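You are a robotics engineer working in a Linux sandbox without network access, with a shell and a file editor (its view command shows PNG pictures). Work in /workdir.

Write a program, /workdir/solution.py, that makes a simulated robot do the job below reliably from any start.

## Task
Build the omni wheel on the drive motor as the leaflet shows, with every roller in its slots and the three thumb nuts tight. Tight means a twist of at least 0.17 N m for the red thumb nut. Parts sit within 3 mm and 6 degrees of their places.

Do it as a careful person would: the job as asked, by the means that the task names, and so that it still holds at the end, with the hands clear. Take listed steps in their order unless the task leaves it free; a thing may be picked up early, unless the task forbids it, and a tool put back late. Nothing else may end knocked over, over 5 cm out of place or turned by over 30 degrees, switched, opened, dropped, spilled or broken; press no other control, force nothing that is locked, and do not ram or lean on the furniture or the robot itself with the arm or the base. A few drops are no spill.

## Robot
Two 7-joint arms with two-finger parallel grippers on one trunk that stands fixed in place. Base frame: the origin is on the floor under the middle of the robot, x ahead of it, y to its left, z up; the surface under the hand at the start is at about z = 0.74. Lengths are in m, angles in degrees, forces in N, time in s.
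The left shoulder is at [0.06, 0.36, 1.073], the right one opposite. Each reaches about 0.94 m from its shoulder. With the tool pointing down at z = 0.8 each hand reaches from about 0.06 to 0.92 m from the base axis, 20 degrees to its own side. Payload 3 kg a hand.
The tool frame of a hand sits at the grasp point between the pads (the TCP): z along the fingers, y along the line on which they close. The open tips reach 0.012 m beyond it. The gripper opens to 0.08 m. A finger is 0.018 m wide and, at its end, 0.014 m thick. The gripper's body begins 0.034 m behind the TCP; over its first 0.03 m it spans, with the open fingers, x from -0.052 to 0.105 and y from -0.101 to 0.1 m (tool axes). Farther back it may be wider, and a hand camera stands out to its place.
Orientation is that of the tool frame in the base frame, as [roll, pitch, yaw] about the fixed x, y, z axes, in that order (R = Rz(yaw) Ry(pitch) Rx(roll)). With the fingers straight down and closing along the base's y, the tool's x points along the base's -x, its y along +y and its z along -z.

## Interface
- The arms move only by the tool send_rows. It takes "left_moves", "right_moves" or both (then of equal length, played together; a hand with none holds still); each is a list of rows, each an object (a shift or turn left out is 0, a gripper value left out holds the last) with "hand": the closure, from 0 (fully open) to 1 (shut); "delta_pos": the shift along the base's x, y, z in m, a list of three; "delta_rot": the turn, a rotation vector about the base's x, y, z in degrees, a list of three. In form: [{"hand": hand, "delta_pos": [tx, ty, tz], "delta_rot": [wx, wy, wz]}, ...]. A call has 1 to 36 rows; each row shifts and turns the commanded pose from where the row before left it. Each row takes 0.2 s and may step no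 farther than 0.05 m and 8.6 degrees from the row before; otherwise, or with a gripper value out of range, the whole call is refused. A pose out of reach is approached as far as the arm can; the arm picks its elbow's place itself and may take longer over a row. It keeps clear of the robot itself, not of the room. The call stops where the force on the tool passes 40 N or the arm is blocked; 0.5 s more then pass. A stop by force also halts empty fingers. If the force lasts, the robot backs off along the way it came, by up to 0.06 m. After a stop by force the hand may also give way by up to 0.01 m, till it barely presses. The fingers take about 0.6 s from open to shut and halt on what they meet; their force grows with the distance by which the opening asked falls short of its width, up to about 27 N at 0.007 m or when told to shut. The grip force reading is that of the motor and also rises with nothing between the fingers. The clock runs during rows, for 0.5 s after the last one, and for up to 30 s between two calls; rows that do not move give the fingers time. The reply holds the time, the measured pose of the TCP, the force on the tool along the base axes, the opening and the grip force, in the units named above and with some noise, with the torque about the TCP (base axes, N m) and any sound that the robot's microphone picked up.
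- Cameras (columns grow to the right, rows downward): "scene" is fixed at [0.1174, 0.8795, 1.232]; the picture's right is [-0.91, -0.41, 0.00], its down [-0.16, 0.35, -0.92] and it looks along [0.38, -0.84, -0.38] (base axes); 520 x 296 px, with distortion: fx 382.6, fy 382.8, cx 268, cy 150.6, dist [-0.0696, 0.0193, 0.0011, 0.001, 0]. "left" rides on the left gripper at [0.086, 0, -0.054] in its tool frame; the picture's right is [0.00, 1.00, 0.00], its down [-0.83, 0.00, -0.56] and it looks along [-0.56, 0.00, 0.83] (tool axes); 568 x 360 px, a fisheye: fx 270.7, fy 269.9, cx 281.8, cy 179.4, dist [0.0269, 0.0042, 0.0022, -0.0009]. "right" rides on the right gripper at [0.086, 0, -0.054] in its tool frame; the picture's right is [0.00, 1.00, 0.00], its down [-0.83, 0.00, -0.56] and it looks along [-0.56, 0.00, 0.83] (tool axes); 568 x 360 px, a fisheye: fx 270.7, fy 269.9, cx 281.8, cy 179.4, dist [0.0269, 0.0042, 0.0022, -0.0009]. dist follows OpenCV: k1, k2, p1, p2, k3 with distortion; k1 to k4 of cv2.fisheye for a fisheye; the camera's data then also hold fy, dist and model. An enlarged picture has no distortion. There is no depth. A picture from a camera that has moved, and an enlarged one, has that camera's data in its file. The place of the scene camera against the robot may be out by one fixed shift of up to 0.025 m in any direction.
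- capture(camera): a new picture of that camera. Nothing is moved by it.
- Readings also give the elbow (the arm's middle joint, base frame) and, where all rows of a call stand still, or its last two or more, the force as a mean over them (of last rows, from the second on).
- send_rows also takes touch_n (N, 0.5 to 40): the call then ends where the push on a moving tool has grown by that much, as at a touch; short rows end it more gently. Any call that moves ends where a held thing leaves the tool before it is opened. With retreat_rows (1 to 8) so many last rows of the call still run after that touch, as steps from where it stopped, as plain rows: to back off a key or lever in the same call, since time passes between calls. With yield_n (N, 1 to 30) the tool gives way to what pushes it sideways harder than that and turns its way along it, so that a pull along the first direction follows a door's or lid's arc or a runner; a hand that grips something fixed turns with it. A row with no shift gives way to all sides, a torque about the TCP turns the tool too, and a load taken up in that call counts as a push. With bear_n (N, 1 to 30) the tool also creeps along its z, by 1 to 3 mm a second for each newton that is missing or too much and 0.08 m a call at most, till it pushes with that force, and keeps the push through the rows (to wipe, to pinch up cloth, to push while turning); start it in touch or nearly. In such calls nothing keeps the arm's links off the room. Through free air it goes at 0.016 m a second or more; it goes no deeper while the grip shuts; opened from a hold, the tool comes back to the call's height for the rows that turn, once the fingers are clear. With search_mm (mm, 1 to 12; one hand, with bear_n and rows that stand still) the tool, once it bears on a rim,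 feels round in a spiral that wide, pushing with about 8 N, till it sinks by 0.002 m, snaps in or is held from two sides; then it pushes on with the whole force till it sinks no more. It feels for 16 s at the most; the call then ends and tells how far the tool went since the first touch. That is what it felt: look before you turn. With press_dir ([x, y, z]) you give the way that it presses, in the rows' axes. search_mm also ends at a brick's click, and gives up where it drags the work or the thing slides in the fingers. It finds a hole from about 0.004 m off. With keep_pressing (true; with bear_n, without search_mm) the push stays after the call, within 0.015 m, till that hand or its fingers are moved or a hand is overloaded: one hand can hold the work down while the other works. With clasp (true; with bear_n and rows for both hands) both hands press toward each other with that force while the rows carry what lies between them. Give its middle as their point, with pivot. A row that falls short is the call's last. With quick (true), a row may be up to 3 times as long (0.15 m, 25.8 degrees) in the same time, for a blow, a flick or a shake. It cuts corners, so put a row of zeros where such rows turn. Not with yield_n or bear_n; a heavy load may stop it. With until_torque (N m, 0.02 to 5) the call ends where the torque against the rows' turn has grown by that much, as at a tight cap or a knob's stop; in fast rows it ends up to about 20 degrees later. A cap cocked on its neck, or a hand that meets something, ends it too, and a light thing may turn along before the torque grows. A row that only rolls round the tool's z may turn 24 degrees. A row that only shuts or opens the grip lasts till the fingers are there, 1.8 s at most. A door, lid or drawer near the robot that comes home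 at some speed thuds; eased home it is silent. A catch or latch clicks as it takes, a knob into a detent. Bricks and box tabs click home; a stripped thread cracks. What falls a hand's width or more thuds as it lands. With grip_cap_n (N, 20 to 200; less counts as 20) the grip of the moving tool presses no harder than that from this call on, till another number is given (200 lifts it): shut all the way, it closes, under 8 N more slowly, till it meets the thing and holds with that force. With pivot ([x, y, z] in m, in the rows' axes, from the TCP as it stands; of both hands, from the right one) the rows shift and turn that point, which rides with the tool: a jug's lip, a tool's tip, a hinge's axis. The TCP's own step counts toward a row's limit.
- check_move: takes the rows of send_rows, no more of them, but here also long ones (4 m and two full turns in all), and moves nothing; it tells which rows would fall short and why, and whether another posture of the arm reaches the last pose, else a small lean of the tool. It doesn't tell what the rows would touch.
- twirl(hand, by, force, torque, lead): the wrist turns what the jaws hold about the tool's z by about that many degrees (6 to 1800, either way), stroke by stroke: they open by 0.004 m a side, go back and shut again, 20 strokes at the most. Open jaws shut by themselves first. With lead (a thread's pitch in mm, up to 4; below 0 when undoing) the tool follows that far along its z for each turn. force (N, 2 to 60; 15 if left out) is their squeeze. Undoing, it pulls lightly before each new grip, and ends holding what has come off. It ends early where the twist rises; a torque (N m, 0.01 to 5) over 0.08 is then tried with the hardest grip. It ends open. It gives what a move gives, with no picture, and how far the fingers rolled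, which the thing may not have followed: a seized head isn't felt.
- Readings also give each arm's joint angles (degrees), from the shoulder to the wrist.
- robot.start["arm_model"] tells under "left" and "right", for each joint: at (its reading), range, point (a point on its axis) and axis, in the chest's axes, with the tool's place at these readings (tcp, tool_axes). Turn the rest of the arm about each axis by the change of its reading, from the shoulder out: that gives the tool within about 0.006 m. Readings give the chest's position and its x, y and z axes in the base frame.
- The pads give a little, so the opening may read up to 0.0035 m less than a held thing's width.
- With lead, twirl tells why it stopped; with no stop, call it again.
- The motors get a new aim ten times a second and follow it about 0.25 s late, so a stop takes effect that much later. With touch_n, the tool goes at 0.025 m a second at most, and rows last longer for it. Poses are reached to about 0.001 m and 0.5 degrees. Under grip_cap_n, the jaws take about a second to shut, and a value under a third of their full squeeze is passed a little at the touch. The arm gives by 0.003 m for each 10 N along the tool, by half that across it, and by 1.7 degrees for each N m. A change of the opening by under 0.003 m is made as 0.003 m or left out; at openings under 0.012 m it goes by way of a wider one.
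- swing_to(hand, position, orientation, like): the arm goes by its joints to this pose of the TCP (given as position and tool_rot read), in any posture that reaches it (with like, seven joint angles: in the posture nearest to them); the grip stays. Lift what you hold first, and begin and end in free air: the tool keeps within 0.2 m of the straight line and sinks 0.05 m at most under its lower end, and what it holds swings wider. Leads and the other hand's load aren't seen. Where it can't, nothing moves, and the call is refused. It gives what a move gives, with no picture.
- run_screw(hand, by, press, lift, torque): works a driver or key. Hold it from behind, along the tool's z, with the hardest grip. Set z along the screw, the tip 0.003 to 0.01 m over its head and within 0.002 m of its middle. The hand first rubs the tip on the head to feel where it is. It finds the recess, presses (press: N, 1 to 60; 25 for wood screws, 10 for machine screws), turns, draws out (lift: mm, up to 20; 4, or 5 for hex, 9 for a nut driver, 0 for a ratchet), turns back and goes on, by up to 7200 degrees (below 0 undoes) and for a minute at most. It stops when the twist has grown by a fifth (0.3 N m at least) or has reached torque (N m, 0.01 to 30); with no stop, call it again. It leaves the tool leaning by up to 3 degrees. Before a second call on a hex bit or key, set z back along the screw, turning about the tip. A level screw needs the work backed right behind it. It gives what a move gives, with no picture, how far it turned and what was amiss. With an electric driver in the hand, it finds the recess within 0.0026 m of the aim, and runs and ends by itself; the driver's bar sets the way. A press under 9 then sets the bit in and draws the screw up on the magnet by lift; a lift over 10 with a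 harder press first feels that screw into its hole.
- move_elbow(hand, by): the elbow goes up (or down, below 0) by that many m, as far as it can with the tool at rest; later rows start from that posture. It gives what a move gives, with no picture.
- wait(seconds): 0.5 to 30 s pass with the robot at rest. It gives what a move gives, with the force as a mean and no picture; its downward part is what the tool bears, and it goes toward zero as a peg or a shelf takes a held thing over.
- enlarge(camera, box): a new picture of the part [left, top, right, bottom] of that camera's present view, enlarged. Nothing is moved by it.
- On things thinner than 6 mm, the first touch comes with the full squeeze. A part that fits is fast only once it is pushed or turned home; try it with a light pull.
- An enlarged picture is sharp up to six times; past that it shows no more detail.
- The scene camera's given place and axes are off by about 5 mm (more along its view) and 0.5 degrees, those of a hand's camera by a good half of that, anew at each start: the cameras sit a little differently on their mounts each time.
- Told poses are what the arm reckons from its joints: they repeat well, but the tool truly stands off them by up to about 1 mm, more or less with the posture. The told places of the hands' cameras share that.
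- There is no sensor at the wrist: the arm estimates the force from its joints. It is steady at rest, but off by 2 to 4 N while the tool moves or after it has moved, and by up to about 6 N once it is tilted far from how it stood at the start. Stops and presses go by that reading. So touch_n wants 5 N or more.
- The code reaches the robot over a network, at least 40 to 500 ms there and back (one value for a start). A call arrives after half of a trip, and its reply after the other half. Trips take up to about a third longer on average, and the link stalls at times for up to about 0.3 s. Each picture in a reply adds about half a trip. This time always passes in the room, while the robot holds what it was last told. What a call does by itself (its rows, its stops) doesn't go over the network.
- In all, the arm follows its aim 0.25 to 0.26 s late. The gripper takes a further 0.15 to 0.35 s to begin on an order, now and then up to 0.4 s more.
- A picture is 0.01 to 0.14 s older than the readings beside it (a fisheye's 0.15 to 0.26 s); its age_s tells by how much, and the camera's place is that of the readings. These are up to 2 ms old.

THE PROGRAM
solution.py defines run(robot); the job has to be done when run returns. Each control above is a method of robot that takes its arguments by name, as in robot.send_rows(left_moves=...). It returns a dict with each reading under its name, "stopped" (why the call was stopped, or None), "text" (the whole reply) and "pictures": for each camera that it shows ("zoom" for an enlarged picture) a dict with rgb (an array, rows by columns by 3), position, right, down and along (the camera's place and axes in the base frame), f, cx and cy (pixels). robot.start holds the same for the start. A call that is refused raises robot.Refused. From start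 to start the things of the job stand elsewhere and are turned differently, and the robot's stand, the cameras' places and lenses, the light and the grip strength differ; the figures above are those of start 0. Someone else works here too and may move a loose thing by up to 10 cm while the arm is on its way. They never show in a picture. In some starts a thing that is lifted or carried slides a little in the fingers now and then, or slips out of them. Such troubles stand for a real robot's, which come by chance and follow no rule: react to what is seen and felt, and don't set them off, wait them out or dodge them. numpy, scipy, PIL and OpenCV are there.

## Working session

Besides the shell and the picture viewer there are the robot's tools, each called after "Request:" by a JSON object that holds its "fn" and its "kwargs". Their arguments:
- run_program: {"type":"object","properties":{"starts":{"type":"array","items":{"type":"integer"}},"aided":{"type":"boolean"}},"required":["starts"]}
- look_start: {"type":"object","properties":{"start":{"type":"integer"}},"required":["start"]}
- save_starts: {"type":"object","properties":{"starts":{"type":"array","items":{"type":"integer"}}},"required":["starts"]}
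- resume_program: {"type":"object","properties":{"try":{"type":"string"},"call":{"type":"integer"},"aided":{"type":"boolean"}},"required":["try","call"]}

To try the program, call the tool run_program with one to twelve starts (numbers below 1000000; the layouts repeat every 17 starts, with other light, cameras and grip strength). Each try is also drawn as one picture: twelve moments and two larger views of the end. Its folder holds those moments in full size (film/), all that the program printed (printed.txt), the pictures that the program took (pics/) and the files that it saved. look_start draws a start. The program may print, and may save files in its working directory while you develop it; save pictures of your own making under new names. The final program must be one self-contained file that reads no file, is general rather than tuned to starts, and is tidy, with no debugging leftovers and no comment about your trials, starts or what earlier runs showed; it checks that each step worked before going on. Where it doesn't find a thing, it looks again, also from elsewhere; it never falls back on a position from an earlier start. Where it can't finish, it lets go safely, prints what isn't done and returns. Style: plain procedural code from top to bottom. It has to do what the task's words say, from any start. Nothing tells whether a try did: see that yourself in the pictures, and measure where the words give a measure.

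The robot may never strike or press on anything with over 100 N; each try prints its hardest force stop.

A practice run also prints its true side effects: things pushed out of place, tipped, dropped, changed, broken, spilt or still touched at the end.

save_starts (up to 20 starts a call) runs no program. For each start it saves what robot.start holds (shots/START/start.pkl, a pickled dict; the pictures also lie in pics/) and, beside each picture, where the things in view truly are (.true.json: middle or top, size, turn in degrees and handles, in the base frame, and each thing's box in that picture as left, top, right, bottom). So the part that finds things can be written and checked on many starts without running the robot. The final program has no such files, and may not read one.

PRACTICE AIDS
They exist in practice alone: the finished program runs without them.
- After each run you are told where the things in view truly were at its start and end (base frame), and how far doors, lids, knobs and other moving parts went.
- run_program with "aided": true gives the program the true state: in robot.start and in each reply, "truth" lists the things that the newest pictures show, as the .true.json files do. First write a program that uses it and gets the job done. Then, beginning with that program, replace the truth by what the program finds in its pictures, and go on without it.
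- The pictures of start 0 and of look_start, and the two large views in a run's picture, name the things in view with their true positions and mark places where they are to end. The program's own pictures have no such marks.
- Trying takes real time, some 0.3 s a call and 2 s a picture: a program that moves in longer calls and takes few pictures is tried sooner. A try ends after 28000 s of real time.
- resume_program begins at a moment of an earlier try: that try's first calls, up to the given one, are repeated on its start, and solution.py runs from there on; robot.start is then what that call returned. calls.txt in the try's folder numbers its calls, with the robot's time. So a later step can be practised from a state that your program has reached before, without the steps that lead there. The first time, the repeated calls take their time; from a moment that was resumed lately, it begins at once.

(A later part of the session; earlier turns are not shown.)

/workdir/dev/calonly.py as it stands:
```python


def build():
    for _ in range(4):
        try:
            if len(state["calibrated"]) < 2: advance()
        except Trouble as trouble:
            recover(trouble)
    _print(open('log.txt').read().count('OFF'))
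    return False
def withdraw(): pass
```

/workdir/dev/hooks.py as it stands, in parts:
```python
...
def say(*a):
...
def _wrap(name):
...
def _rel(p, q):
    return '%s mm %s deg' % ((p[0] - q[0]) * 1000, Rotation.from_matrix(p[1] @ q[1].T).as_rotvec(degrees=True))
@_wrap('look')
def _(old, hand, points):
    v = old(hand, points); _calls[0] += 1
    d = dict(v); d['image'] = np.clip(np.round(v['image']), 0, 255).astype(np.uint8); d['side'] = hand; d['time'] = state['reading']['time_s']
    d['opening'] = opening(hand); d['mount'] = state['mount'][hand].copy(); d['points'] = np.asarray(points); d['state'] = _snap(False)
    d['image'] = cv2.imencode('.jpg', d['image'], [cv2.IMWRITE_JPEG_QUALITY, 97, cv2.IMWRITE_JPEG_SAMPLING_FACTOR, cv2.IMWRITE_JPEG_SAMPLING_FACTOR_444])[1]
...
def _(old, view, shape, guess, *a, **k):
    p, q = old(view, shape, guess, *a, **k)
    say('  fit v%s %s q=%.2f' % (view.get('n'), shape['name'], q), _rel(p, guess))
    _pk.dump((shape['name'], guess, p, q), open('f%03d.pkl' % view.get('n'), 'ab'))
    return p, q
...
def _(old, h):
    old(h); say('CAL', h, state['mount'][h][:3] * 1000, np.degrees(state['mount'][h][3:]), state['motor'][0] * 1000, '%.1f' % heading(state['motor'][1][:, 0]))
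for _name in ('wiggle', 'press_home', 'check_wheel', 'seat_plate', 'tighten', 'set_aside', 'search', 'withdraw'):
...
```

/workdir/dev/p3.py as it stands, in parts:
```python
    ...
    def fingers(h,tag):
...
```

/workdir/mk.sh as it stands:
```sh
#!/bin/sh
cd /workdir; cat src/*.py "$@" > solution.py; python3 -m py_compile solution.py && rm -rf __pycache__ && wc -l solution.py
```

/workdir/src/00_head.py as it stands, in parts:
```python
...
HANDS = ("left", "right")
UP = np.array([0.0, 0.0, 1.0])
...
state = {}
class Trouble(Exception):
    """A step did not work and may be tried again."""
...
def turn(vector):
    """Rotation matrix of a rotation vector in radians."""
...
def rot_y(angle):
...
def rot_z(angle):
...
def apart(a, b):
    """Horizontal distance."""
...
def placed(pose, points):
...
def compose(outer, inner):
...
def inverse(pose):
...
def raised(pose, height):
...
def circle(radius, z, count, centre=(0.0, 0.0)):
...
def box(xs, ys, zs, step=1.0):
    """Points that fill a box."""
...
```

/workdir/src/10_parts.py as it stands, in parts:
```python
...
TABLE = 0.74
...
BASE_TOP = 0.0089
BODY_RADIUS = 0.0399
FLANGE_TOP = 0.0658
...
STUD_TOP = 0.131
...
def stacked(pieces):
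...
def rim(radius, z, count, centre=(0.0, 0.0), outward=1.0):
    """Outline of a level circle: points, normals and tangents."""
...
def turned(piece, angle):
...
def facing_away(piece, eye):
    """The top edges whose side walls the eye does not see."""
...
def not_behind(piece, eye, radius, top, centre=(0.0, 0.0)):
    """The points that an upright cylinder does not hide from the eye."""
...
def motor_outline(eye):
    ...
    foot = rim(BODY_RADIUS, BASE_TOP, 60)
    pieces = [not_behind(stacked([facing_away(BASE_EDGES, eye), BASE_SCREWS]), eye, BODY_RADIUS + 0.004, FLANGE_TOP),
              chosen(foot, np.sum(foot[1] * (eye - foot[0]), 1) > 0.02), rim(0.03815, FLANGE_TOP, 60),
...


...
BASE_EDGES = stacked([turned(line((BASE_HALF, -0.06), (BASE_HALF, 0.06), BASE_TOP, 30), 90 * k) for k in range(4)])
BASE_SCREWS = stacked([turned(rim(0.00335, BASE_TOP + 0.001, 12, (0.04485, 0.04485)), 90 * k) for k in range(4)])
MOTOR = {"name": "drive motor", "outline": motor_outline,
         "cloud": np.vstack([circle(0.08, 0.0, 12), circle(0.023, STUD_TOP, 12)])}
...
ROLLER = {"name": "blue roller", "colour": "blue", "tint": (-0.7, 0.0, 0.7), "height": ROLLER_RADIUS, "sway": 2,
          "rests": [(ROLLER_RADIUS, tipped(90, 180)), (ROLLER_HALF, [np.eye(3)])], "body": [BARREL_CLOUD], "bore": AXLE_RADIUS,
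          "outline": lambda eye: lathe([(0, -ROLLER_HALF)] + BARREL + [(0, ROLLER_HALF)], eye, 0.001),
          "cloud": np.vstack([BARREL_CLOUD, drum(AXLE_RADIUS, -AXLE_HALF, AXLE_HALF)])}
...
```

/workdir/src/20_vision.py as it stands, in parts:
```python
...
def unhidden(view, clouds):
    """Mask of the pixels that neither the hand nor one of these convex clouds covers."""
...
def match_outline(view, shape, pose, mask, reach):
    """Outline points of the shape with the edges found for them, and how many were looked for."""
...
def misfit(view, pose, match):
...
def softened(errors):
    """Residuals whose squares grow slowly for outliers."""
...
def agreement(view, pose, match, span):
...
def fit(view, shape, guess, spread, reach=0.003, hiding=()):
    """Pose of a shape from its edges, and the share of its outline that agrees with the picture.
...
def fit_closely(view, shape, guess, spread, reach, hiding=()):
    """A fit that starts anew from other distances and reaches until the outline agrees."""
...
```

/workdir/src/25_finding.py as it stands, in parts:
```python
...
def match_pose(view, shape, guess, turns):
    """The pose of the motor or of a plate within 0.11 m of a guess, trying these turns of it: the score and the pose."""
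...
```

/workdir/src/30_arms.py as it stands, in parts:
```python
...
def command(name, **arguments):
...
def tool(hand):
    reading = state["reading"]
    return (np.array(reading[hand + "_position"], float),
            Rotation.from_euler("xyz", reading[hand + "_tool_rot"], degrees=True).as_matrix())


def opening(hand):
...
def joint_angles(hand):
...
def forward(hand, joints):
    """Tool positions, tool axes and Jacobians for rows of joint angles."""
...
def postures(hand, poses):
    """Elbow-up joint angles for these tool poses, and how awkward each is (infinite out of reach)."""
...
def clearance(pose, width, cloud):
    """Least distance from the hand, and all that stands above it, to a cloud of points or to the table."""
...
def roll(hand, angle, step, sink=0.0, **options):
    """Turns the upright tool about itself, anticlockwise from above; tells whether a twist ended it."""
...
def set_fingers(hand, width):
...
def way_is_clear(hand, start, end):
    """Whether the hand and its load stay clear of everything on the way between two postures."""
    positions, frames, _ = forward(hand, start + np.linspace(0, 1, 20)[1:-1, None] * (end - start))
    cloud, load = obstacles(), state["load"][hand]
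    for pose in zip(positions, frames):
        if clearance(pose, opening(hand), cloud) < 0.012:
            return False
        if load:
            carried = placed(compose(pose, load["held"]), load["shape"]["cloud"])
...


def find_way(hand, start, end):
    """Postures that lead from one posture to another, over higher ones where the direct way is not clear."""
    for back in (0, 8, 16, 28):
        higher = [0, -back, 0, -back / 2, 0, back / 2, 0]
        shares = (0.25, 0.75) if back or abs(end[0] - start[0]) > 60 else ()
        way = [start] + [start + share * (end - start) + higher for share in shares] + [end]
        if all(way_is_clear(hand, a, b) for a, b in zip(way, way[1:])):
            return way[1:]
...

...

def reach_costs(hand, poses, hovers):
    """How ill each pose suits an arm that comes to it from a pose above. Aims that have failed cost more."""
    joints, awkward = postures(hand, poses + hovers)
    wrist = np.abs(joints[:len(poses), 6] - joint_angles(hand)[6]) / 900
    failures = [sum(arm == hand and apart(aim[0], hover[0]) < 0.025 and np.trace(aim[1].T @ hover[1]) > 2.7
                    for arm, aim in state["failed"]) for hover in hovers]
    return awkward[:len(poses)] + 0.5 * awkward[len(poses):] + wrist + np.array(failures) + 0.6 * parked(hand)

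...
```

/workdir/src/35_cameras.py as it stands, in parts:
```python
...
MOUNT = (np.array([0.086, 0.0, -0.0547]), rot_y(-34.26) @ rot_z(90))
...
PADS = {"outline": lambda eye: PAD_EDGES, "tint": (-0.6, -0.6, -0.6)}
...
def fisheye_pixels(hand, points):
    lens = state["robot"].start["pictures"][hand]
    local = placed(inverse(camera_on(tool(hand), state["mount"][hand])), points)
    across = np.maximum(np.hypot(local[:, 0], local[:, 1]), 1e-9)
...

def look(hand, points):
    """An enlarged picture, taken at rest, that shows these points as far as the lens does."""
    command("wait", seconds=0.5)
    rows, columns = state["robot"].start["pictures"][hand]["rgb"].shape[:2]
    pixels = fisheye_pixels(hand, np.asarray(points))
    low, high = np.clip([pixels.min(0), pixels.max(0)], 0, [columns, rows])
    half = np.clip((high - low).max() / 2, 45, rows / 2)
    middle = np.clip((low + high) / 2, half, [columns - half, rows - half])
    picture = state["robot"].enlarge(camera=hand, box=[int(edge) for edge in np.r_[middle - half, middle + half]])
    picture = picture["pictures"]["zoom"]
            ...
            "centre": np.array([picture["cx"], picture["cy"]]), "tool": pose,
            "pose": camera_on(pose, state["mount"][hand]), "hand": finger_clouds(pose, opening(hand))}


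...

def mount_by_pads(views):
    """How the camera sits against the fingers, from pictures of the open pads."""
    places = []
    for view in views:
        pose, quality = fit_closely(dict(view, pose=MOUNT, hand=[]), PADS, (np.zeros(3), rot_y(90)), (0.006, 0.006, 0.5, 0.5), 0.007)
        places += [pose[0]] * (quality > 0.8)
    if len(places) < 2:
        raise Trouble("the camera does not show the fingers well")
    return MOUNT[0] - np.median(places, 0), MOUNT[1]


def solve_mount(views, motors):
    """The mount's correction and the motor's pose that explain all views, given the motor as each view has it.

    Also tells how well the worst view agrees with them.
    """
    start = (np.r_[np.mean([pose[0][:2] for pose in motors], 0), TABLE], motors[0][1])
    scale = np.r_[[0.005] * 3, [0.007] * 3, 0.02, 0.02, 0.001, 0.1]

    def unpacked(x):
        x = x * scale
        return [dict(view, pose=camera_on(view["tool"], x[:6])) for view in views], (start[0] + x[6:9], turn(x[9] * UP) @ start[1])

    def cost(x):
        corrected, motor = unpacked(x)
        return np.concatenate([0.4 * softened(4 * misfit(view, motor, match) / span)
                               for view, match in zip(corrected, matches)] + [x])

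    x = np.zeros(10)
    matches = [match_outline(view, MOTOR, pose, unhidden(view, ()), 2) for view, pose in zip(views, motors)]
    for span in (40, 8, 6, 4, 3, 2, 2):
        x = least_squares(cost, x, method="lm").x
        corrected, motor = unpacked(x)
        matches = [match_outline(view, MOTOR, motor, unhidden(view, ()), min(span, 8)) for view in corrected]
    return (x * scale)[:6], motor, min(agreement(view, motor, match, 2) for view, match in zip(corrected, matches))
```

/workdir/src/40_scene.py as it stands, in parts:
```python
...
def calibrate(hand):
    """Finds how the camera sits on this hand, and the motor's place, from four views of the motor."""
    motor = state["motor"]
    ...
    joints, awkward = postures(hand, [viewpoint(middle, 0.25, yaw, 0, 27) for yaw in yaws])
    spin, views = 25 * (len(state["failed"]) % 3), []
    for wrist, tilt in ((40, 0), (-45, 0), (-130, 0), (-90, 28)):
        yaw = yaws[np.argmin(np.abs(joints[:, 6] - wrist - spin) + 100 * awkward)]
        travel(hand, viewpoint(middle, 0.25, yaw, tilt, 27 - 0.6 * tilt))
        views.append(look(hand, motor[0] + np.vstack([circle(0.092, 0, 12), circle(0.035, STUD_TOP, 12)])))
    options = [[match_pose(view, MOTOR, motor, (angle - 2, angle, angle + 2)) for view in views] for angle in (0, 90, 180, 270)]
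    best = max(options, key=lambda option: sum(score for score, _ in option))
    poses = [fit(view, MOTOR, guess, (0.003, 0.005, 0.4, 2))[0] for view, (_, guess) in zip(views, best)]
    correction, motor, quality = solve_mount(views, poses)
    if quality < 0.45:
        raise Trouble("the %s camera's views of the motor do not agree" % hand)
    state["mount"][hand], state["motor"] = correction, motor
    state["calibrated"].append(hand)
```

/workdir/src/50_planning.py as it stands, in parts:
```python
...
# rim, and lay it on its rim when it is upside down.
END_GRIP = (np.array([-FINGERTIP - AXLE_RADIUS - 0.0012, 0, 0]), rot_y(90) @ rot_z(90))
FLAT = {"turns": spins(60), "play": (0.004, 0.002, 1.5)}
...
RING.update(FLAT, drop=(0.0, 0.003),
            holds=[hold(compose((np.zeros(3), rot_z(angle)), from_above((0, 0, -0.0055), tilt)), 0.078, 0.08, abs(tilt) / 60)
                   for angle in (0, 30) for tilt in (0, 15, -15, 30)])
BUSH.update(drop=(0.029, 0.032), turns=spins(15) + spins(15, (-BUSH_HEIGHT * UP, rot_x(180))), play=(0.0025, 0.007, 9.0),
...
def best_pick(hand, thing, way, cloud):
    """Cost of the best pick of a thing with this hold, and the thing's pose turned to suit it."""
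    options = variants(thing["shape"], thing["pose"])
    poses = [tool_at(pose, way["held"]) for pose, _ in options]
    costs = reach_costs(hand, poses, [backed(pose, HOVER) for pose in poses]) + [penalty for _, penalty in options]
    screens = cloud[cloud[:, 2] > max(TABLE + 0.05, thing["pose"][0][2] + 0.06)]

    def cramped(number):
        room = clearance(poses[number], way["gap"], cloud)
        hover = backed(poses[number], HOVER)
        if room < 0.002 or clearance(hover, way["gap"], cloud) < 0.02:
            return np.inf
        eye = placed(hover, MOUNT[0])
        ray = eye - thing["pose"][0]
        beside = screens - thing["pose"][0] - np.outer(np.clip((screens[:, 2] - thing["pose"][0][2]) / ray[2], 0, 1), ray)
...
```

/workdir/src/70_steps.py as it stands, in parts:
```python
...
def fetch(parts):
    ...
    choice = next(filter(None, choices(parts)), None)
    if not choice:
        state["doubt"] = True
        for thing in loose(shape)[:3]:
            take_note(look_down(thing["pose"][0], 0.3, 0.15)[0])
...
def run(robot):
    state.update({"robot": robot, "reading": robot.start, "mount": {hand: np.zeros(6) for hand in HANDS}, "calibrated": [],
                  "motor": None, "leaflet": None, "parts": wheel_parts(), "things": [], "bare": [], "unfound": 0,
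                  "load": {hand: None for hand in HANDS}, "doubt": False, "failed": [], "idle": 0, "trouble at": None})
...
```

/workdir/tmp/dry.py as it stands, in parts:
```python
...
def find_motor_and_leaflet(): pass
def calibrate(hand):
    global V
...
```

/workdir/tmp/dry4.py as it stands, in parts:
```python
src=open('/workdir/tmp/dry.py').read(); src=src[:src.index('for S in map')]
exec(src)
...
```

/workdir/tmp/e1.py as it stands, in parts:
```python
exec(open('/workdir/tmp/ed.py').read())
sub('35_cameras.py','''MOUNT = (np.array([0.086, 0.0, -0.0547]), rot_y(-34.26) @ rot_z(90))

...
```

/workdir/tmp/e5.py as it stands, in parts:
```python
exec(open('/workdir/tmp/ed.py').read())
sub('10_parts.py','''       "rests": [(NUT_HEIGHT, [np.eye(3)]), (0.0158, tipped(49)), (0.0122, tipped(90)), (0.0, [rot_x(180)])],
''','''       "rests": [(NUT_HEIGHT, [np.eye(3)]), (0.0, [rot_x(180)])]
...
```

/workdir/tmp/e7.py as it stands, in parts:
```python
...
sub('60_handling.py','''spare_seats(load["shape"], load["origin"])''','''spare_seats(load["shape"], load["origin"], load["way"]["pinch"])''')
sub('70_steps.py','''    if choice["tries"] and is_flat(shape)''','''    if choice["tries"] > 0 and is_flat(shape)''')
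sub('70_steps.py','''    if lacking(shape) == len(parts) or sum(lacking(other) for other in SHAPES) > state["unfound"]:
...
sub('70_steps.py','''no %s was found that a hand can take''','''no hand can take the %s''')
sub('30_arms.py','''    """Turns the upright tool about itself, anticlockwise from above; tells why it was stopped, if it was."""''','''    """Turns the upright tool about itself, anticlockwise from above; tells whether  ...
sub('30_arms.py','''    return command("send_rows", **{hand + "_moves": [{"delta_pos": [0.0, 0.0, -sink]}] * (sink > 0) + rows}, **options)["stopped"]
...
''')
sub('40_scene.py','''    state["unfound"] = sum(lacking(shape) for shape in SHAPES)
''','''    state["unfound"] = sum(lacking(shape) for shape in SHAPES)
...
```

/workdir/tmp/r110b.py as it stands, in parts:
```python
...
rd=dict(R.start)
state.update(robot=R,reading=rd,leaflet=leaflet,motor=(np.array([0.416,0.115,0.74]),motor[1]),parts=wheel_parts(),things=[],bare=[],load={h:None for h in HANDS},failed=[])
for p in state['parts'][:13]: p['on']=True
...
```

```bash
cd /workdir && grep -n "mount\b\|\"mount\"\|camera_on\|MOUNT" src/*.py | grep -v "^src/35" | cut -c1-170; cat > tmp/e2.py <<'E'
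exec(open('/workdir/tmp/ed.py').read())
s=open('35_cameras.py').read()
a=s.index('def mount_by_pads'); 
s=s[:a]+'''def mount_by_pads(views):
    """The camera's pose against the fingers, from like pictures of the open pads before different backgrounds."""
    brightest = dict(views[0], image=np.max([view["image"] for view in views], 0), pose=MOUNT, hand=[])
    pose, quality = fit_closely(brightest, PADS, (np.zeros(3), rot_y(90)), (0.006, 0.006, 0.5, 0.5), 0.007)
    if quality < 0.8:
        raise Trouble("the camera does not show the fingers well")
    return MOUNT[0] - pose[0], MOUNT[1]


def solve_mount(views, motors, mount):
    """Explains all views of the motor, given the motor as each view has it.

    Tells how far the fingers stand off their told place, the camera's pose against them, the motor's pose,
    and how well the worst view agrees with all that.
    """
    start = (np.r_[np.mean([pose[0][:2] for pose in motors], 0), TABLE], motors[0][1])
    scale = np.r_[[0.001] * 3, [0.007] * 3, 0.02, 0.02, 0.001, 0.1]

    def unpacked(x):
        x = x * scale
        camera = compose((x[:3], turn(x[3:6])), mount)
        return [dict(view, pose=compose(view["tool"], camera)) for view in views], (start[0] + x[6:9], turn(x[9] * UP) @ start[1])

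    def cost(x):
        corrected, motor = unpacked(x)
        return np.concatenate([0.4 * softened(4 * misfit(view, motor, match) / span)
                               for view, match in zip(corrected, matches)] + [x])

    x = np.zeros(10)
    matches = [match_outline(view, MOTOR, pose, unhidden(view, ()), 2) for view, pose in zip(views, motors)]
    for span in (40, 8, 6, 4, 3, 2, 2):
        x = least_squares(cost, x, method="lm").x
        corrected, motor = unpacked(x)
        matches = [match_outline(view, MOTOR, motor, unhidden(view, ()), min(span, 8)) for view in corrected]
    quality = min(agreement(view, motor, match, 2) for view, match in zip(corrected, matches))
    return (x * scale)[:3], compose((np.zeros(3), turn((x * scale)[3:6])), mount), motor, quality


'''
open('35_cameras.py','w').write(s)
sub('35_cameras.py','inverse(camera_on(tool(hand), state["mount"][hand]))','inverse(compose(tool(hand), state["mount"][hand]))')
sub('35_cameras.py','''def look(hand, points):
    """An enlarged picture, taken at rest, that shows these points as far as the lens does."""
    command("wait", seconds=0.5)
    rows, columns = state["robot"].start["pictures"][hand]["rgb"].shape[:2]
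    pixels = fisheye_pixels(hand, np.asarray(points))
    low, high = np.clip([pixels.min(0), pixels.max(0)], 0, [columns, rows])
    half = np.clip((high - low).max() / 2, 45, rows / 2)
    middle = np.clip((low + high) / 2, half, [columns - half, rows - half])
    picture''','''def enlarged(hand, pixels):
    """An enlarged picture of the square part of the camera's view that holds these pixels, as far as one does."""
    rows, columns = state["robot"].start["pictures"][hand]["rgb"].shape[:2]
    low, high = np.clip([pixels.min(0), pixels.max(0)], 0, [columns, rows])
    half = np.clip((high - low).max() / 2, 45, rows / 2)
    middle = np.clip((low + high) / 2, half, [columns - half, rows - half])
    picture''')
sub('35_cameras.py','''            "pose": camera_on(pose, state["mount"][hand]), "hand": finger_clouds(pose, opening(hand))}
''','''            "pose": compose(pose, state["mount"][hand]), "hand": finger_clouds(pose, opening(hand))}


def look(hand, points):
    """A picture, taken at rest, that shows these points as far as the lens does."""
    command("wait", seconds=0.5)
    return enlarged(hand, fisheye_pixels(hand, np.asarray(points)))
''')
sub('30_arms.py','''    reading = state["reading"]
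    return (np.array(reading[hand + "_position"], float),
            Rotation.from_euler("xyz", reading[hand + "_tool_rot"], degrees=True).as_matrix())
''','''    """The tool's pose as the arm tells it, shifted by the offset at which its camera finds the fingers."""
    frame = Rotation.from_euler("xyz", state["reading"][hand + "_tool_rot"], degrees=True).as_matrix()
    return state["reading"][hand + "_position"] + frame @ state["offset"][hand], frame
''')
sub('40_scene.py','''    spin, views = 25 * (len(state["failed"]) % 3), []
''','''    spin, views, pad_views = 25 * (len(state["failed"]) % 3), [], []
    set_fingers(hand, 0.08)
    around_pads = fisheye_pixels(hand, placed(tool(hand), box((0.0, 0.01), (-0.062, 0.062), (-0.01, 0.02))))
''')
sub('40_scene.py','''circle(0.035, STUD_TOP, 12)])))
''','''circle(0.035, STUD_TOP, 12)])))
        pad_views.append(enlarged(hand, around_pads))
    mount = mount_by_pads(pad_views)
    views = [dict(view, pose=compose(view["tool"], mount)) for view in views]
''')
sub('40_scene.py','''    correction, motor, quality = solve_mount(views, poses)
''','''    offset, mount, motor, quality = solve_mount(views, poses, mount)
''')
sub('40_scene.py','''    state["mount"][hand], state["motor"] = correction, motor
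''','''    state["offset"][hand], state["mount"][hand], state["motor"] = offset, mount, motor
''')
sub('40_scene.py','''from four views of the motor."""''','''from four views of the motor and of the pads."""''')
sub('70_steps.py','''    state.update({"robot": robot, "reading": robot.start, "mount": {hand: np.zeros(6) for hand in HANDS}, "calibrated": [],
''','''    state.update({"robot": robot, "reading": robot.start, "calibrated": [],
                  "mount": {hand: MOUNT for hand in HANDS}, "offset": {hand: np.zeros(3) for hand in HANDS},
''')
E
python3 tmp/e2.py; cat >> tmp/common.py <<'E'
def camera_on(pose, c):
    if isinstance(c,tuple): return compose(pose,c)
    return compose(pose, (MOUNT[0] + c[:3], turn(c[3:]) @ MOUNT[1]))
E
cat > tmp/fo5.py <<'E'
exec(open('/workdir/tmp/common.py').read())
def calib(run,first,motor):
    views=[loadview(run,first+2*k) for k in range(4)]; pads=[loadview(run,first+1+2*k) for k in range(4)]
    for p in pads: p['image']=np.roll(p['image'],int(round(pads[0]['centre'][1]-p['centre'][1])),0)
    mount=mount_by_pads(pads)
    views = [dict(view, pose=compose(view["tool"], mount)) for view in views]
    options = [[match_pose(view, MOTOR, motor, (angle - 2, angle, angle + 2)) for view in views] for angle in (0, 90, 180, 270)]
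    best = max(options, key=lambda option: sum(score for score, _ in option))
    poses = [fit(view, MOTOR, guess, (0.003, 0.005, 0.4, 2)) for view, (_, guess) in zip(views, best)]
    o,m,motor,q=solve_mount(views, [p[0] for p in poses],mount)
    print(run,'pads',(mount[0]-MOUNT[0])*1000,'single',np.array([p[1] for p in poses]),'off',o*1000,'turn',Rotation.from_matrix(m[1]@MOUNT[1].T).as_rotvec(degrees=True),motor[0]*1000,'q %.2f'%q)
    views=[dict(v,pose=compose(compose(v['tool'],(o,np.eye(3))),m)) for v in views]
    sc={'outline':lambda eye:not_behind(BASE_SCREWS,eye,BODY_RADIUS+0.004,FLANGE_TOP)}
    print('     screws',[round(agreement(v,motor,match_outline(v,sc,motor,unhidden(v,()),2),2),2) for v in views],'per view',[((fit(v,MOTOR,motor,(0.003,0.005,0.01,0.01),0.001)[0][0]-motor[0])*1000).round(1).tolist() for v in views])
if __name__=='__main__':
  for S in (109,116,107,112,117,111):
    run='031_start%d'%S
    calib(run,1,pickle.load(open('/workdir/tmp/cal_%s_1.pkl'%run,'rb'))[1])
E
python3 tmp/fo5.py
```

```text
src/40_scene.py:116:    travel(hand, (np.array([x, y, TABLE + height]) - frame @ MOUNT[0], frame))
src/40_scene.py:181:    correction, motor, quality = solve_mount(views, poses)
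src/40_scene.py:184:    state["mount"][hand], state["motor"] = correction, motor
src/50_planning.py:94:        eye = placed(hover, MOUNT[0])
src/70_steps.py:150:        raise Trouble("no way was found to mount the %s" % shape["name"])
src/70_steps.py:324:    state.update({"robot": robot, "reading": robot.start, "mount": {hand: np.zeros(6) for hand in HANDS}, "calibrated": [],
031_start109 pads [-1.17 -1.82  8.77] single [0.89 0.89 0.8  0.81] off [-0.8  -0.27 -0.05] turn [-0.45  0.36 -0.55] [494.21 -29.24 740.38] q 0.66
     screws [np.float64(0.29), np.float64(0.31), np.float64(0.18), np.float64(0.2)] per view [[-0.3, 0.0, 0.8], [0.0, 0.2, -0.2], [0.2, -0.0, 0.3], [-0.0, 0.0, -0.0]]
031_start116 pads [ 1.39  3.32 -0.93] single [0.81 0.87 0.86 0.8 ] off [0.09 0.46 1.26] turn [0.11 0.29 0.75] [469.42  76.72 738.59] q 0.70
     screws [np.float64(0.15), np.float64(0.16), np.float64(0.21), np.float64(0.14)] per view [[-0.1, -0.0, 0.3], [0.0, -0.0, 0.0], [-0.1, -0.0, -0.2], [-0.0, 0.0, -0.0]]
031_start107 pads [-0.85  0.99  5.28] single [0.81 0.85 0.83 0.79] off [ 0.19 -0.7  -0.34] turn [-0.14 -0.3  -0.42] [420.61  56.26 739.8 ] q 0.72
     screws [np.float64(0.14), np.float64(0.12), np.float64(0.21), np.float64(0.12)] per view [[-0.1, -0.0, 0.2], [0.0, 0.1, -0.2], [0.0, -0.0, 0.1], [0.0, -0.0, 0.0]]
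031_start112 pads [ 1.73 -0.55  2.09] single [0.8  0.84 0.81 0.78] off [0.25 0.06 0.82] turn [ 0.14 -0.17  0.06] [509.99  40.6  739.21] q 0.75
     screws [np.float64(0.14), np.float64(0.14), np.float64(0.17), np.float64(0.14)] per view [[0.2, -0.1, 0.0], [-0.0, -0.2, 0.2], [-0.1, 0.0, -0.2], [0.0, -0.0, 0.1]]
031_start117 pads [1.95 5.5  0.19] single [0.86 0.88 0.83 0.8 ] off [ 0.29 -0.25 -0.18] turn [ 0.02 -0.16  0.04] [461.58  73.26 740.07] q 0.72
     screws [np.float64(0.17), np.float64(0.17), np.float64(0.25), np.float64(0.2)] per view [[0.2, 0.0, -0.2], [-0.0, 0.0, 0.0], [0.1, 0.0, -0.1], [0.0, -0.0, 0.2]]
031_start111 pads [-5.81 -0.09  6.84] single [0.85 0.86 0.84 0.78] off [ 0.93 -0.4   0.49] turn [ 0.09 -0.44 -0.4 ] [549.39  56.84 739.79] q 0.69
     screws [np.float64(0.24), np.float64(0.33), np.float64(0.28), np.float64(0.23)] per view [[0.2, -0.0, -0.3], [0.0, -0.1, 0.1], [-0.0, -0.1, 0.1], [0.0, 0.0, 0.0]]
```

```bash
cd /workdir && cat > tmp/e3.py <<'E'
exec(open('/workdir/tmp/ed.py').read())
sub('10_parts.py','''    pieces = [not_behind(stacked([facing_away(BASE_EDGES, eye), BASE_SCREWS]), eye, BODY_RADIUS + 0.004, FLANGE_TOP),''',
'''    pieces = [not_behind(facing_away(BASE_EDGES, eye), eye, BODY_RADIUS + 0.004, FLANGE_TOP),''')
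sub('10_parts.py','''BASE_SCREWS = stacked([turned(rim(0.00335, BASE_TOP + 0.001, 12, (0.04485, 0.04485)), 90 * k) for k in range(4)])
''','')
sub('40_scene.py','quality < 0.45:','quality < 0.5:')
sub('50_planning.py','AXLE_RADIUS - 0.0012','AXLE_RADIUS - 0.0016')
sub('50_planning.py','''            holds=[hold(compose((np.zeros(3), rot_z(angle)), from_above((0, 0, -0.0055), tilt)), 0.078, 0.08, abs(tilt) / 60)
                   for angle in (0, 30) for tilt in (0, 15, -15, 30)])''',
'''            holds=[hold(compose((np.zeros(3), rot_z(angle)), from_above((-tilt / 5500, 0, -0.0055 - abs(tilt) / 30000), tilt)),
                        0.078, 0.08, abs(tilt) / 50) for angle in (0, 30) for tilt in (0, 15, -15, 30)])''')
sub('30_arms.py','apart(aim[0], hover[0]) < 0.025','apart(aim[0], hover[0]) < 0.05')
sub('30_arms.py','''    for back in (0, 8, 16, 28):
        higher = [0, -back, 0, -back / 2, 0, back / 2, 0]
        shares = (0.25, 0.75) if back or abs(end[0] - start[0]) > 60 else ()
        way = [start] + [start + share * (end - start) + higher for share in shares] + [end]
''','''    detours = [(back, shares) for shares in ((0.25, 0.75), (0.25, 1.0), (0.0, 1.0)) for back in (8, 16, 28)]
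    for back, shares in [(0, (0.25, 0.75) if abs(end[0] - start[0]) > 60 else ())] + detours:
        higher = [0, -back, 0, -back / 2, 0, back / 2, 0]
        way = [start] + [start + share * (end - start) + higher for share in shares] + [end]
''')
sub('30_arms.py','''    """Whether the hand and its load stay clear of everything on the way between two postures."""
    positions, frames, _ = forward(hand, start + np.linspace(0, 1, 20)[1:-1, None] * (end - start))
    cloud, load = obstacles(), state["load"][hand]
    for pose in zip(positions, frames):
        if clearance(pose, opening(hand), cloud) < 0.012:
''','''    """Whether the hand and its load stay clear of everything on the way between two postures."""
    positions, frames, _ = forward(hand, start + np.linspace(0, 1, 20)[1:-1, None] * (end - start))
    cloud, load = obstacles(), state["load"][hand]
    margin = np.clip(clearance(tool(hand), opening(hand), cloud) - 0.001, 0.004, 0.012)
    for pose in zip(positions, frames):
        if clearance(pose, opening(hand), cloud) < margin:
''')
E
python3 tmp/e3.py; sed -i 's/state.update(robot=R,/state.update(offset={h:np.zeros(3) for h in HANDS},robot=R,/' tmp/r110b.py; cat > tmp/r110d.py <<'E'
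exec(open('/workdir/tmp/r110b.py').read())
state['things']=[{'shape':ROLLER,'pose':(np.array([0.647,-0.271,0.7525]),rot_z(-100)@rot_y(90))},{'shape':ROLLER,'pose':(np.array([0.53,0.054,0.7525]),rot_z(-5)@rot_y(90))}]
for k in range(2):
    c=next(filter(None,choices(next_parts())),None)
    hov=backed(tool_at(c['pose'],c['way']['held']),HOVER)
    j=postures(c['hand'],[hov])[0][0]
    w=find_way(c['hand'],joint_angles(c['hand']),j); print(np.array(w)); print(forward(c['hand'],np.array(w))[0]*1000)
    state['failed'].append((c['hand'],hov))
E
python3 tmp/r110d.py | tail -12; sed -n '/^def find_motor/,/^def /p' src/25_finding.py;  sed -i '/screws/d;/sc={/d' tmp/fo5.py; python3 tmp/fo5.py
```

```text
[ 53.5   26.49   0.   100.46   0.86  53.3   -3.8 ] 0.07066072232026885
{'name': 'blue roller', 'centre': [0.306, -0.147, 0.752], 'size': [0.054, 0.024, 0.025], 'yaw': 3.0, 'tilt': 0, 'foot_top_z': [0.74, 0.765], 'box': [16, 10, 47, 54]}
{'name': 'blue roller', 'centre': [0.318, -0.325, 0.752], 'size': [0.054, 0.024, 0.025], 'yaw': 119.0, 'tilt': 0, 'foot_top_z': [0.74, 0.765], 'box': [-26, 46, -8, 73]}
{'name': 'blue roller', 'centre': [0.308, -0.256, 0.752], 'size': [0.054, 0.024, 0.025], 'yaw': 169.0, 'tilt': 0, 'foot_top_z': [0.74, 0.765], 'box': [-14, 27, 12, 67]}
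{'name': 'blue roller', 'centre': [0.278, -0.051, 0.752], 'size': [0.054, 0.024, 0.025], 'yaw': -94.0, 'tilt': 0, 'foot_top_z': [0.74, 0.765], 'box': [49, -11, 83, 16]}
{'name': 'blue roller', 'centre': [0.425, -0.237, 0.758], 'size': [0.054, 0.024, 0.025], 'yaw': 125.0, 'tilt': 0, 'foot_top_z': [0.746, 0.771], 'box': [8, 90, 24, 113]}
{'name': 'blue roller', 'centre': [0.647, -0.271, 0.752], 'size': [0.054, 0.024, 0.025], 'yaw': -100.0, 'tilt': 0, 'foot_top_z': [0.74, 0.765], 'box': [38, 185, 54, 196]}
{'name': 'blue roller', 'centre': [0.53, 0.054, 0.752], 'size': [0.054, 0.024, 0.025], 'yaw': -5.0, 'tilt': 0, 'foot_top_z': [0.74, 0.765], 'box': [135, 123, 152, 153]}
{'name': 'blue roller', 'centre': [0.228, -0.143, 0.752], 'size': [0.054, 0.024, 0.025], 'yaw': 5.0, 'tilt': 0, 'foot_top_z': [0.74, 0.765], 'box': [6, -37, 46, 15]}
{'name': 'blue roller', 'centre': [0.507, -0.083, 0.758], 'size': [0.054, 0.024, 0.025], 'yaw': 151.0, 'tilt': 13, 'foot_top_z': [0.743, 0.773], 'box': [72, 118, 87, 145]}
{'name': 'blue roller', 'centre': [0.335, 0.007, 0.752], 'size': [0.054, 0.024, 0.025], 'yaw': 9.0, 'tilt': 0, 'foot_top_z': [0.74, 0.765], 'box': [81, 7, 114, 50]}
def find_motor(view, hiding):
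    """Rough pose of the motor by its square base; which way the studs stand is left open."""
    centre, half = footprint(view, TABLE + BASE_TOP)
    angles = np.arange(0, 90, 3)
    score, number, place = match_edges(view, [turned(BASE_EDGES, angle) for angle in angles],
                                       centre, half, 0.0014, hiding, "metal")
    return (place - BASE_TOP * UP, rot_z(angles[number])) if score > 0.45 else None


def match_pose(view, shape, guess, turns):
031_start109 pads [-1.17 -1.82  8.77] single [0.92 0.94 0.85 0.88] off [-0.79 -0.26 -0.02] turn [-0.45  0.34 -0.55] [494.21 -29.23 740.39] q 0.69
031_start116 pads [ 1.39  3.32 -0.93] single [0.87 0.91 0.9  0.88] off [0.09 0.46 1.25] turn [0.11 0.29 0.75] [469.43  76.73 738.59] q 0.73
031_start107 pads [-0.85  0.99  5.28] single [0.88 0.89 0.89 0.86] off [ 0.19 -0.71 -0.32] turn [-0.15 -0.31 -0.42] [420.6   56.27 739.81] q 0.79
031_start112 pads [ 1.73 -0.55  2.09] single [0.86 0.91 0.88 0.85] off [0.26 0.06 0.81] turn [ 0.14 -0.17  0.06] [509.99  40.61 739.2 ] q 0.81
031_start117 pads [1.95 5.5  0.19] single [0.93 0.92 0.88 0.86] off [ 0.3  -0.26 -0.15] turn [ 0.02 -0.17  0.04] [461.57  73.27 740.07] q 0.76
031_start111 pads [-5.81 -0.09  6.84] single [0.9  0.91 0.9  0.83] off [ 0.9  -0.43  0.49] turn [ 0.09 -0.43 -0.4 ] [549.39  56.85 739.8 ] q 0.73Traceback (most recent call last):
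  File "/workdir/tmp/r110d.py", line 7, in <module>
    w=find_way(c['hand'],joint_angles(c['hand']),j); print(np.array(w)); print(forward(c['hand'],np.array(w))[0]*1000)
  File "sol", line 842, in find_way
Trouble: the right arm has no clear way
```

```bash
cd /workdir && sed -i '/for t in truth(8)/,+1d' tmp/r110b.py && cat > tmp/r110d.py <<'E'
exec(open('/workdir/tmp/r110b.py').read())
state['things']=[{'shape':ROLLER,'pose':(np.array([0.647,-0.271,0.7525]),rot_z(-100)@rot_y(90))},{'shape':ROLLER,'pose':(np.array([0.53,0.054,0.7525]),rot_z(-5)@rot_y(90))}]
c=next(filter(None,choices(next_parts())),None)
hov=backed(tool_at(c['pose'],c['way']['held']),HOVER)
end=postures(c['hand'],[hov])[0][0]; start=joint_angles('right')
for back in (8,16,28):
    higher = [0, -back, 0, -back / 2, 0, back / 2, 0]
    way=[start,start+higher,end+higher,end]
    for a,b in zip(way,way[1:]):
        ps,fs,_=forward(c['hand'],a+np.linspace(0,1,20)[1:-1,None]*(b-a))
        cl=[clearance(p,0.046,obstacles()) for p in zip(ps,fs)]; i=np.argmin(cl); print('  ',back,'%.3f'%cl[i],i,ps[i]*1000)
print(np.round(cl,3)*1000)
for h in np.arange(0,0.3,0.03): print(h, clearance(raised(hov,h),0.046,obstacles()), clearance(backed(hov,h),0.046,obstacles()),postures('right',[raised(hov,h),backed(hov,h)])[1])
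E
python3 tmp/r110d.py
```

```text
[ 53.5   26.49   0.   100.46   0.86  53.3   -3.8 ] 0.07066072232026885
   8 0.077 0 [450.99 171.42 953.06]
   8 0.010 16 [ 728.92 -221.42  990.51]
   8 0.005 6 [ 728.43 -280.    937.59]
   16 0.083 0 [451.84 172.58 959.23]
   16 0.105 16 [ 731.53 -220.33 1113.74]
   16 0.005 12 [ 728.43 -280.    937.59]
   28 0.092 0 [453.04 174.24 968.52]
   28 0.288 17 [ 698.32 -253.31 1289.27]
   28 0.005 14 [ 730.75 -279.75  950.36]
[266. 244. 223. 201. 179. 158. 138. 118. 100.  84.  72.  55.  33.  12.   5.   5.  10.  17.]
0.0 0.023847456493748014 0.023847456493748014 [0. 0.]
0.03 0.010666918253236055 0.024424371609208375 [0.   0.03]
0.06 0.008114906134101187 0.025077524213074583 [0.   0.43]
0.09 0.009919058771138852 0.025846824977197598 [ 0. inf]
0.12 0.011975238965561132 0.03331084352307298 [0.01  inf]
0.15 0.03392985049010265 0.057064284853101756 [0.07  inf]
0.18 0.06267214913362774 0.0848708013121901 [0.22  inf]
0.21 0.09221909671957669 0.1056661746515344 [0.61  inf]
0.24 0.11846628043573584 0.1263014678262524 [inf inf]
0.27 0.14205841407174838 0.15012921462741075 [inf inf]
```

```bash
cd /workdir && cat > tmp/e4.py <<'E'
exec(open('/workdir/tmp/ed.py').read())
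sub('30_arms.py','''    """Postures that lead from one posture to another, over higher ones where the direct way is not clear."""
    detours = [(back, shares) for shares in ((0.25, 0.75), (0.25, 1.0), (0.0, 1.0)) for back in (8, 16, 28)]
    for back, shares in [(0, (0.25, 0.75) if abs(end[0] - start[0]) > 60 else ())] + detours:
        higher = [0, -back, 0, -back / 2, 0, back / 2, 0]
''','''    """Postures that lead from one posture to another; higher ones, or to one side, where the direct way is not clear."""
    detours = [(aside, back, shares) for aside in (0, -10, 10) for shares in ((0.25, 0.75), (0.25, 1.0), (0.0, 0.75), (0.0, 1.0))
               for back in (8, 16, 28)]
    for aside, back, shares in [(0, 0, (0.25, 0.75) if abs(end[0] - start[0]) > 60 else ())] + detours:
        higher = [aside, -back, 0, -back / 2, 0, back / 2, 0]
''')
sub('30_arms.py','''def reach_costs(hand, poses, hovers):
''','''def failures(hand, aims):
    """How often this arm has failed, since the last progress, at or near each of these poses."""
    return np.array([sum(arm == hand and apart(failed[0], aim[0]) < 0.05 and np.trace(failed[1].T @ aim[1]) > 2.7
                         for arm, failed in state["failed"]) for aim in aims])


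def reach_costs(hand, poses, hovers):
''')
sub('30_arms.py','''    failures = [sum(arm == hand and apart(aim[0], hover[0]) < 0.05 and np.trace(aim[1].T @ hover[1]) > 2.7
                    for arm, aim in state["failed"]) for hover in hovers]
''','')
sub('30_arms.py','np.array(failures)','failures(hand, hovers)')
sub('50_planning.py','''    costs = reach_costs(hand, poses, [backed(pose, HOVER) for pose in poses]) + [penalty for _, penalty in options]
''','''    hovers = [backed(pose, HOVER) for pose in poses]
    costs = reach_costs(hand, poses, hovers) + np.where(failures(hand, hovers) < 2, [penalty for _, penalty in options], np.inf)
''')
sub('50_planning.py','''        hover = backed(poses[number], HOVER)
        if room < 0.002 or clearance(hover, way["gap"], cloud) < 0.02:
            return np.inf
        eye = placed(hover, MOUNT[0])
''','''        if room < 0.002 or clearance(hovers[number], way["gap"], cloud) < 0.02:
            return np.inf
        eye = placed(hovers[number], MOUNT[0])
''')
sub('50_planning.py','''    """Cost of the best pick of a thing with this hold, and the thing's pose turned to suit it."""''',
'''    """Cost of the best pick of a thing with this hold that has not failed twice, and the thing's pose turned to suit it."""''')
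sub('70_steps.py','''    if not choice:
        state["doubt"] = True
''','''    if not choice:
        state.update(doubt=True, failed=[])
''')
E
python3 tmp/e4.py; cat > tmp/r110d.py <<'E'
exec(open('/workdir/tmp/r110b.py').read())
import time
state['things']=[{'shape':ROLLER,'pose':(np.array([0.647,-0.271,0.7525]),rot_z(-100)@rot_y(90))},{'shape':ROLLER,'pose':(np.array([0.53,0.054,0.7525]),rot_z(-5)@rot_y(90))}]
state['bare']=[np.array([x,y,TABLE]) for x in np.arange(.3,.6,.03) for y in np.arange(-.5,-.3,.03)]
for k in range(7):
    c=next(filter(None,choices(next_parts())),None)
    hov=backed(tool_at(c['pose'],c['way']['held']),HOVER)
    j=postures(c['hand'],[hov])[0][0]; t=time.time()
    w=find_way(c['hand'],joint_angles(c['hand']),j); print(c['tries'],c['cost'],time.time()-t,forward(c['hand'],np.array(w))[0].round(2).tolist(),len(find_way(c['hand'],j,joint_angles(c['hand']))))
    state['failed'].append((c['hand'],hov))
E
python3 tmp/r110d.py
python3 - <<'E'
s=open('/workdir/dev/hooks.py').read()
s=s.replace("d['mount'] = state['mount'][hand].copy()","d['mount'] = state['mount'][hand]")
s=s.replace("@_wrap('look')\ndef _(old, hand, points):\n    v = old(hand, points)","@_wrap('enlarged')\ndef _(old, hand, points):\n    v = old(hand, points)")
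s=s.replace("shape['name'], q)","shape.get('name'), q)").replace("_pk.dump((shape['name'],","_pk.dump((shape.get('name'),")
s=s.replace("say('CAL', h, state['mount'][h][:3] * 1000, np.degrees(state['mount'][h][3:]),","say('CAL', h, state['offset'][h] * 1000, _rel(state['mount'][h], MOUNT),")
s+='''
@_wrap('solve_mount')
def _(old, *a):
    r = old(*a); say('  solve q %.2f' % r[3]); return r
'''
open('/workdir/dev/hooks.py','w').write(s)
s=open('/workdir/tmp/dry.py').read()
s=s.replace("def calibrate(hand):","def camera_on(pose,c): return compose(pose,(MOUNT[0]+c[:3],turn(c[3:])@MOUNT[1]))\ndef calibrate(hand):")
open('/workdir/tmp/dry.py','w').write(s)
E
(python3 tmp/dry.py 1 2 3 > tmp/d1.txt 2>&1 & python3 tmp/dry.py 6 9 10 > tmp/d2.txt 2>&1; wait); cat tmp/d1.txt tmp/d2.txt
```

```text
[ 53.5   26.49   0.   100.46   0.86  53.3   -3.8 ] 0.07066072232026885
2 2.59249590050512 1.3684942722320557 [[0.64, 0.0, 1.04], [0.74, -0.4, 0.98], [0.71, -0.28, 0.86]] 3
2 2.758361296422154 1.4176990985870361 [[0.64, -0.0, 1.17], [0.74, -0.4, 1.11], [0.71, -0.28, 0.86]] 3
2 3.59249590050512 1.437666654586792 [[0.64, 0.0, 1.04], [0.74, -0.4, 0.98], [0.71, -0.28, 0.86]] 3
2 3.758361296422154 1.5231971740722656 [[0.64, -0.0, 1.17], [0.74, -0.4, 1.11], [0.71, -0.28, 0.86]] 3
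0 2.007034555824597 0.23169279098510742 [[0.55, 0.09, 1.16], [0.68, -0.14, 1.12], [0.65, -0.27, 0.87]] 3
0 2.377264914916803 0.22282767295837402 [[0.55, 0.09, 1.16], [0.68, -0.15, 1.11], [0.64, -0.31, 0.86]] 3
0 3.007034555824597 0.22309112548828125 [[0.55, 0.09, 1.16], [0.68, -0.14, 1.12], [0.65, -0.27, 0.87]] 3
1 58s swings 84 (search 0 bare 130) brL3.8/0 [aside 126]blR2.4/8 grL2.9/15 blL1.6/0 blL2.0/0 blL1.9/0 blL2.0/8 blL2.2/0 blL2.3/0 orL1.9/0 blL2.3/0 blL2.5/0 blR2.6/0 blR2.0/0 blR2.0/0 [aside 157]blR2.1/0 blR2.7/18 whL3.2/0 meL2.4/0 reL2.0/0 reL2.4/15 reR2.6/0 {The wheel is built and its three nuts are tight.}
2 65s swings 77 (search 0 bare 161) brL3.7/1 grL2.3/15 blL1.6/8 blL1.6/0 blL1.9/0 blL2.1/0 blL2.1/0 blL2.3/0 orL1.9/0 blL2.4/0 blR2.5/0 blR2.7/18 blR2.1/0 blR3.1/30 [aside 166]blR2.4/13 blR2.2/0 whL3.2/0 meL2.1/0 reL2.0/0 reL2.0/24 reL2.7/0 {The wheel is built and its three nuts are tight.}
3 64s swings 82 (search 0 bare 197) brL4.9/15 [aside 120]reL1.5/7 grL2.5/14 blL2.0/0 blL2.1/0 blL2.4/0 blR2.6/0 blR2.0/0 blR2.5/18 orR2.0/0 blR2.8/30 blR2.8/8 blR3.1/30 blR3.0/30 blR3.3/30 blL3.6/8 whL2.7/0 meL2.5/0 reL2.0/0 reR2.6/0 reR2.0/0 {The wheel is built and its three nuts are tight.}
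6 59s swings 73 (search 0 bare 182) brR3.2/0 grR2.7/24 blR1.8/8 blR1.9/0 blR2.0/0 blR2.0/0 blR2.0/0 blR2.2/0 orR1.9/0 blR2.3/8 blR2.3/8 blR2.3/0 blR2.5/8 blR2.8/30 [aside 132]blR2.1/32 blR2.8/30 whL3.2/0 meL2.3/0 reL2.1/0 reR2.8/0 reR2.9/24 {The wheel is built and its three nuts are tight.}
9 67s swings 77 (search 0 bare 156) brL3.4/0 [aside 151]blL2.0/0 [aside 80]blR1.7/8 grR2.8/14 blR2.0/0 blR1.9/0 blR1.9/0 blR2.0/0 blR2.0/0 blR2.0/0 orR2.2/0 blR2.1/8 blR2.2/8 blR2.2/8 blR2.6/30 blR2.9/8 blR2.3/18 whL3.6/10 meL2.3/0 reL1.7/0 reL2.9/0 reL2.9/0 {The wheel is built and its three nuts are tight.}
10 63s swings 78 (search 0 bare 187) brL3.2/0 grL2.5/24 blL2.2/8 blL2.2/0 blL2.5/18 blR2.5/0 blR2.0/0 blR2.4/8 orR2.1/0 blR2.4/18 blR2.5/30 blR2.8/30 blR2.8/30 blR2.9/0 blR3.0/30 whL3.2/0 meL2.2/0 reL2.4/0 reR2.6/0 reR2.6/15 {The wheel is built and its three nuts are tight.}
```

```bash
cd /workdir && sed -i "s/_print(open('log.txt').read().count('OFF'))/pass/" dev/calonly.py && ./mk.sh dev/hooks.py dev/calonly.py
```

```text
2009 solution.py
```

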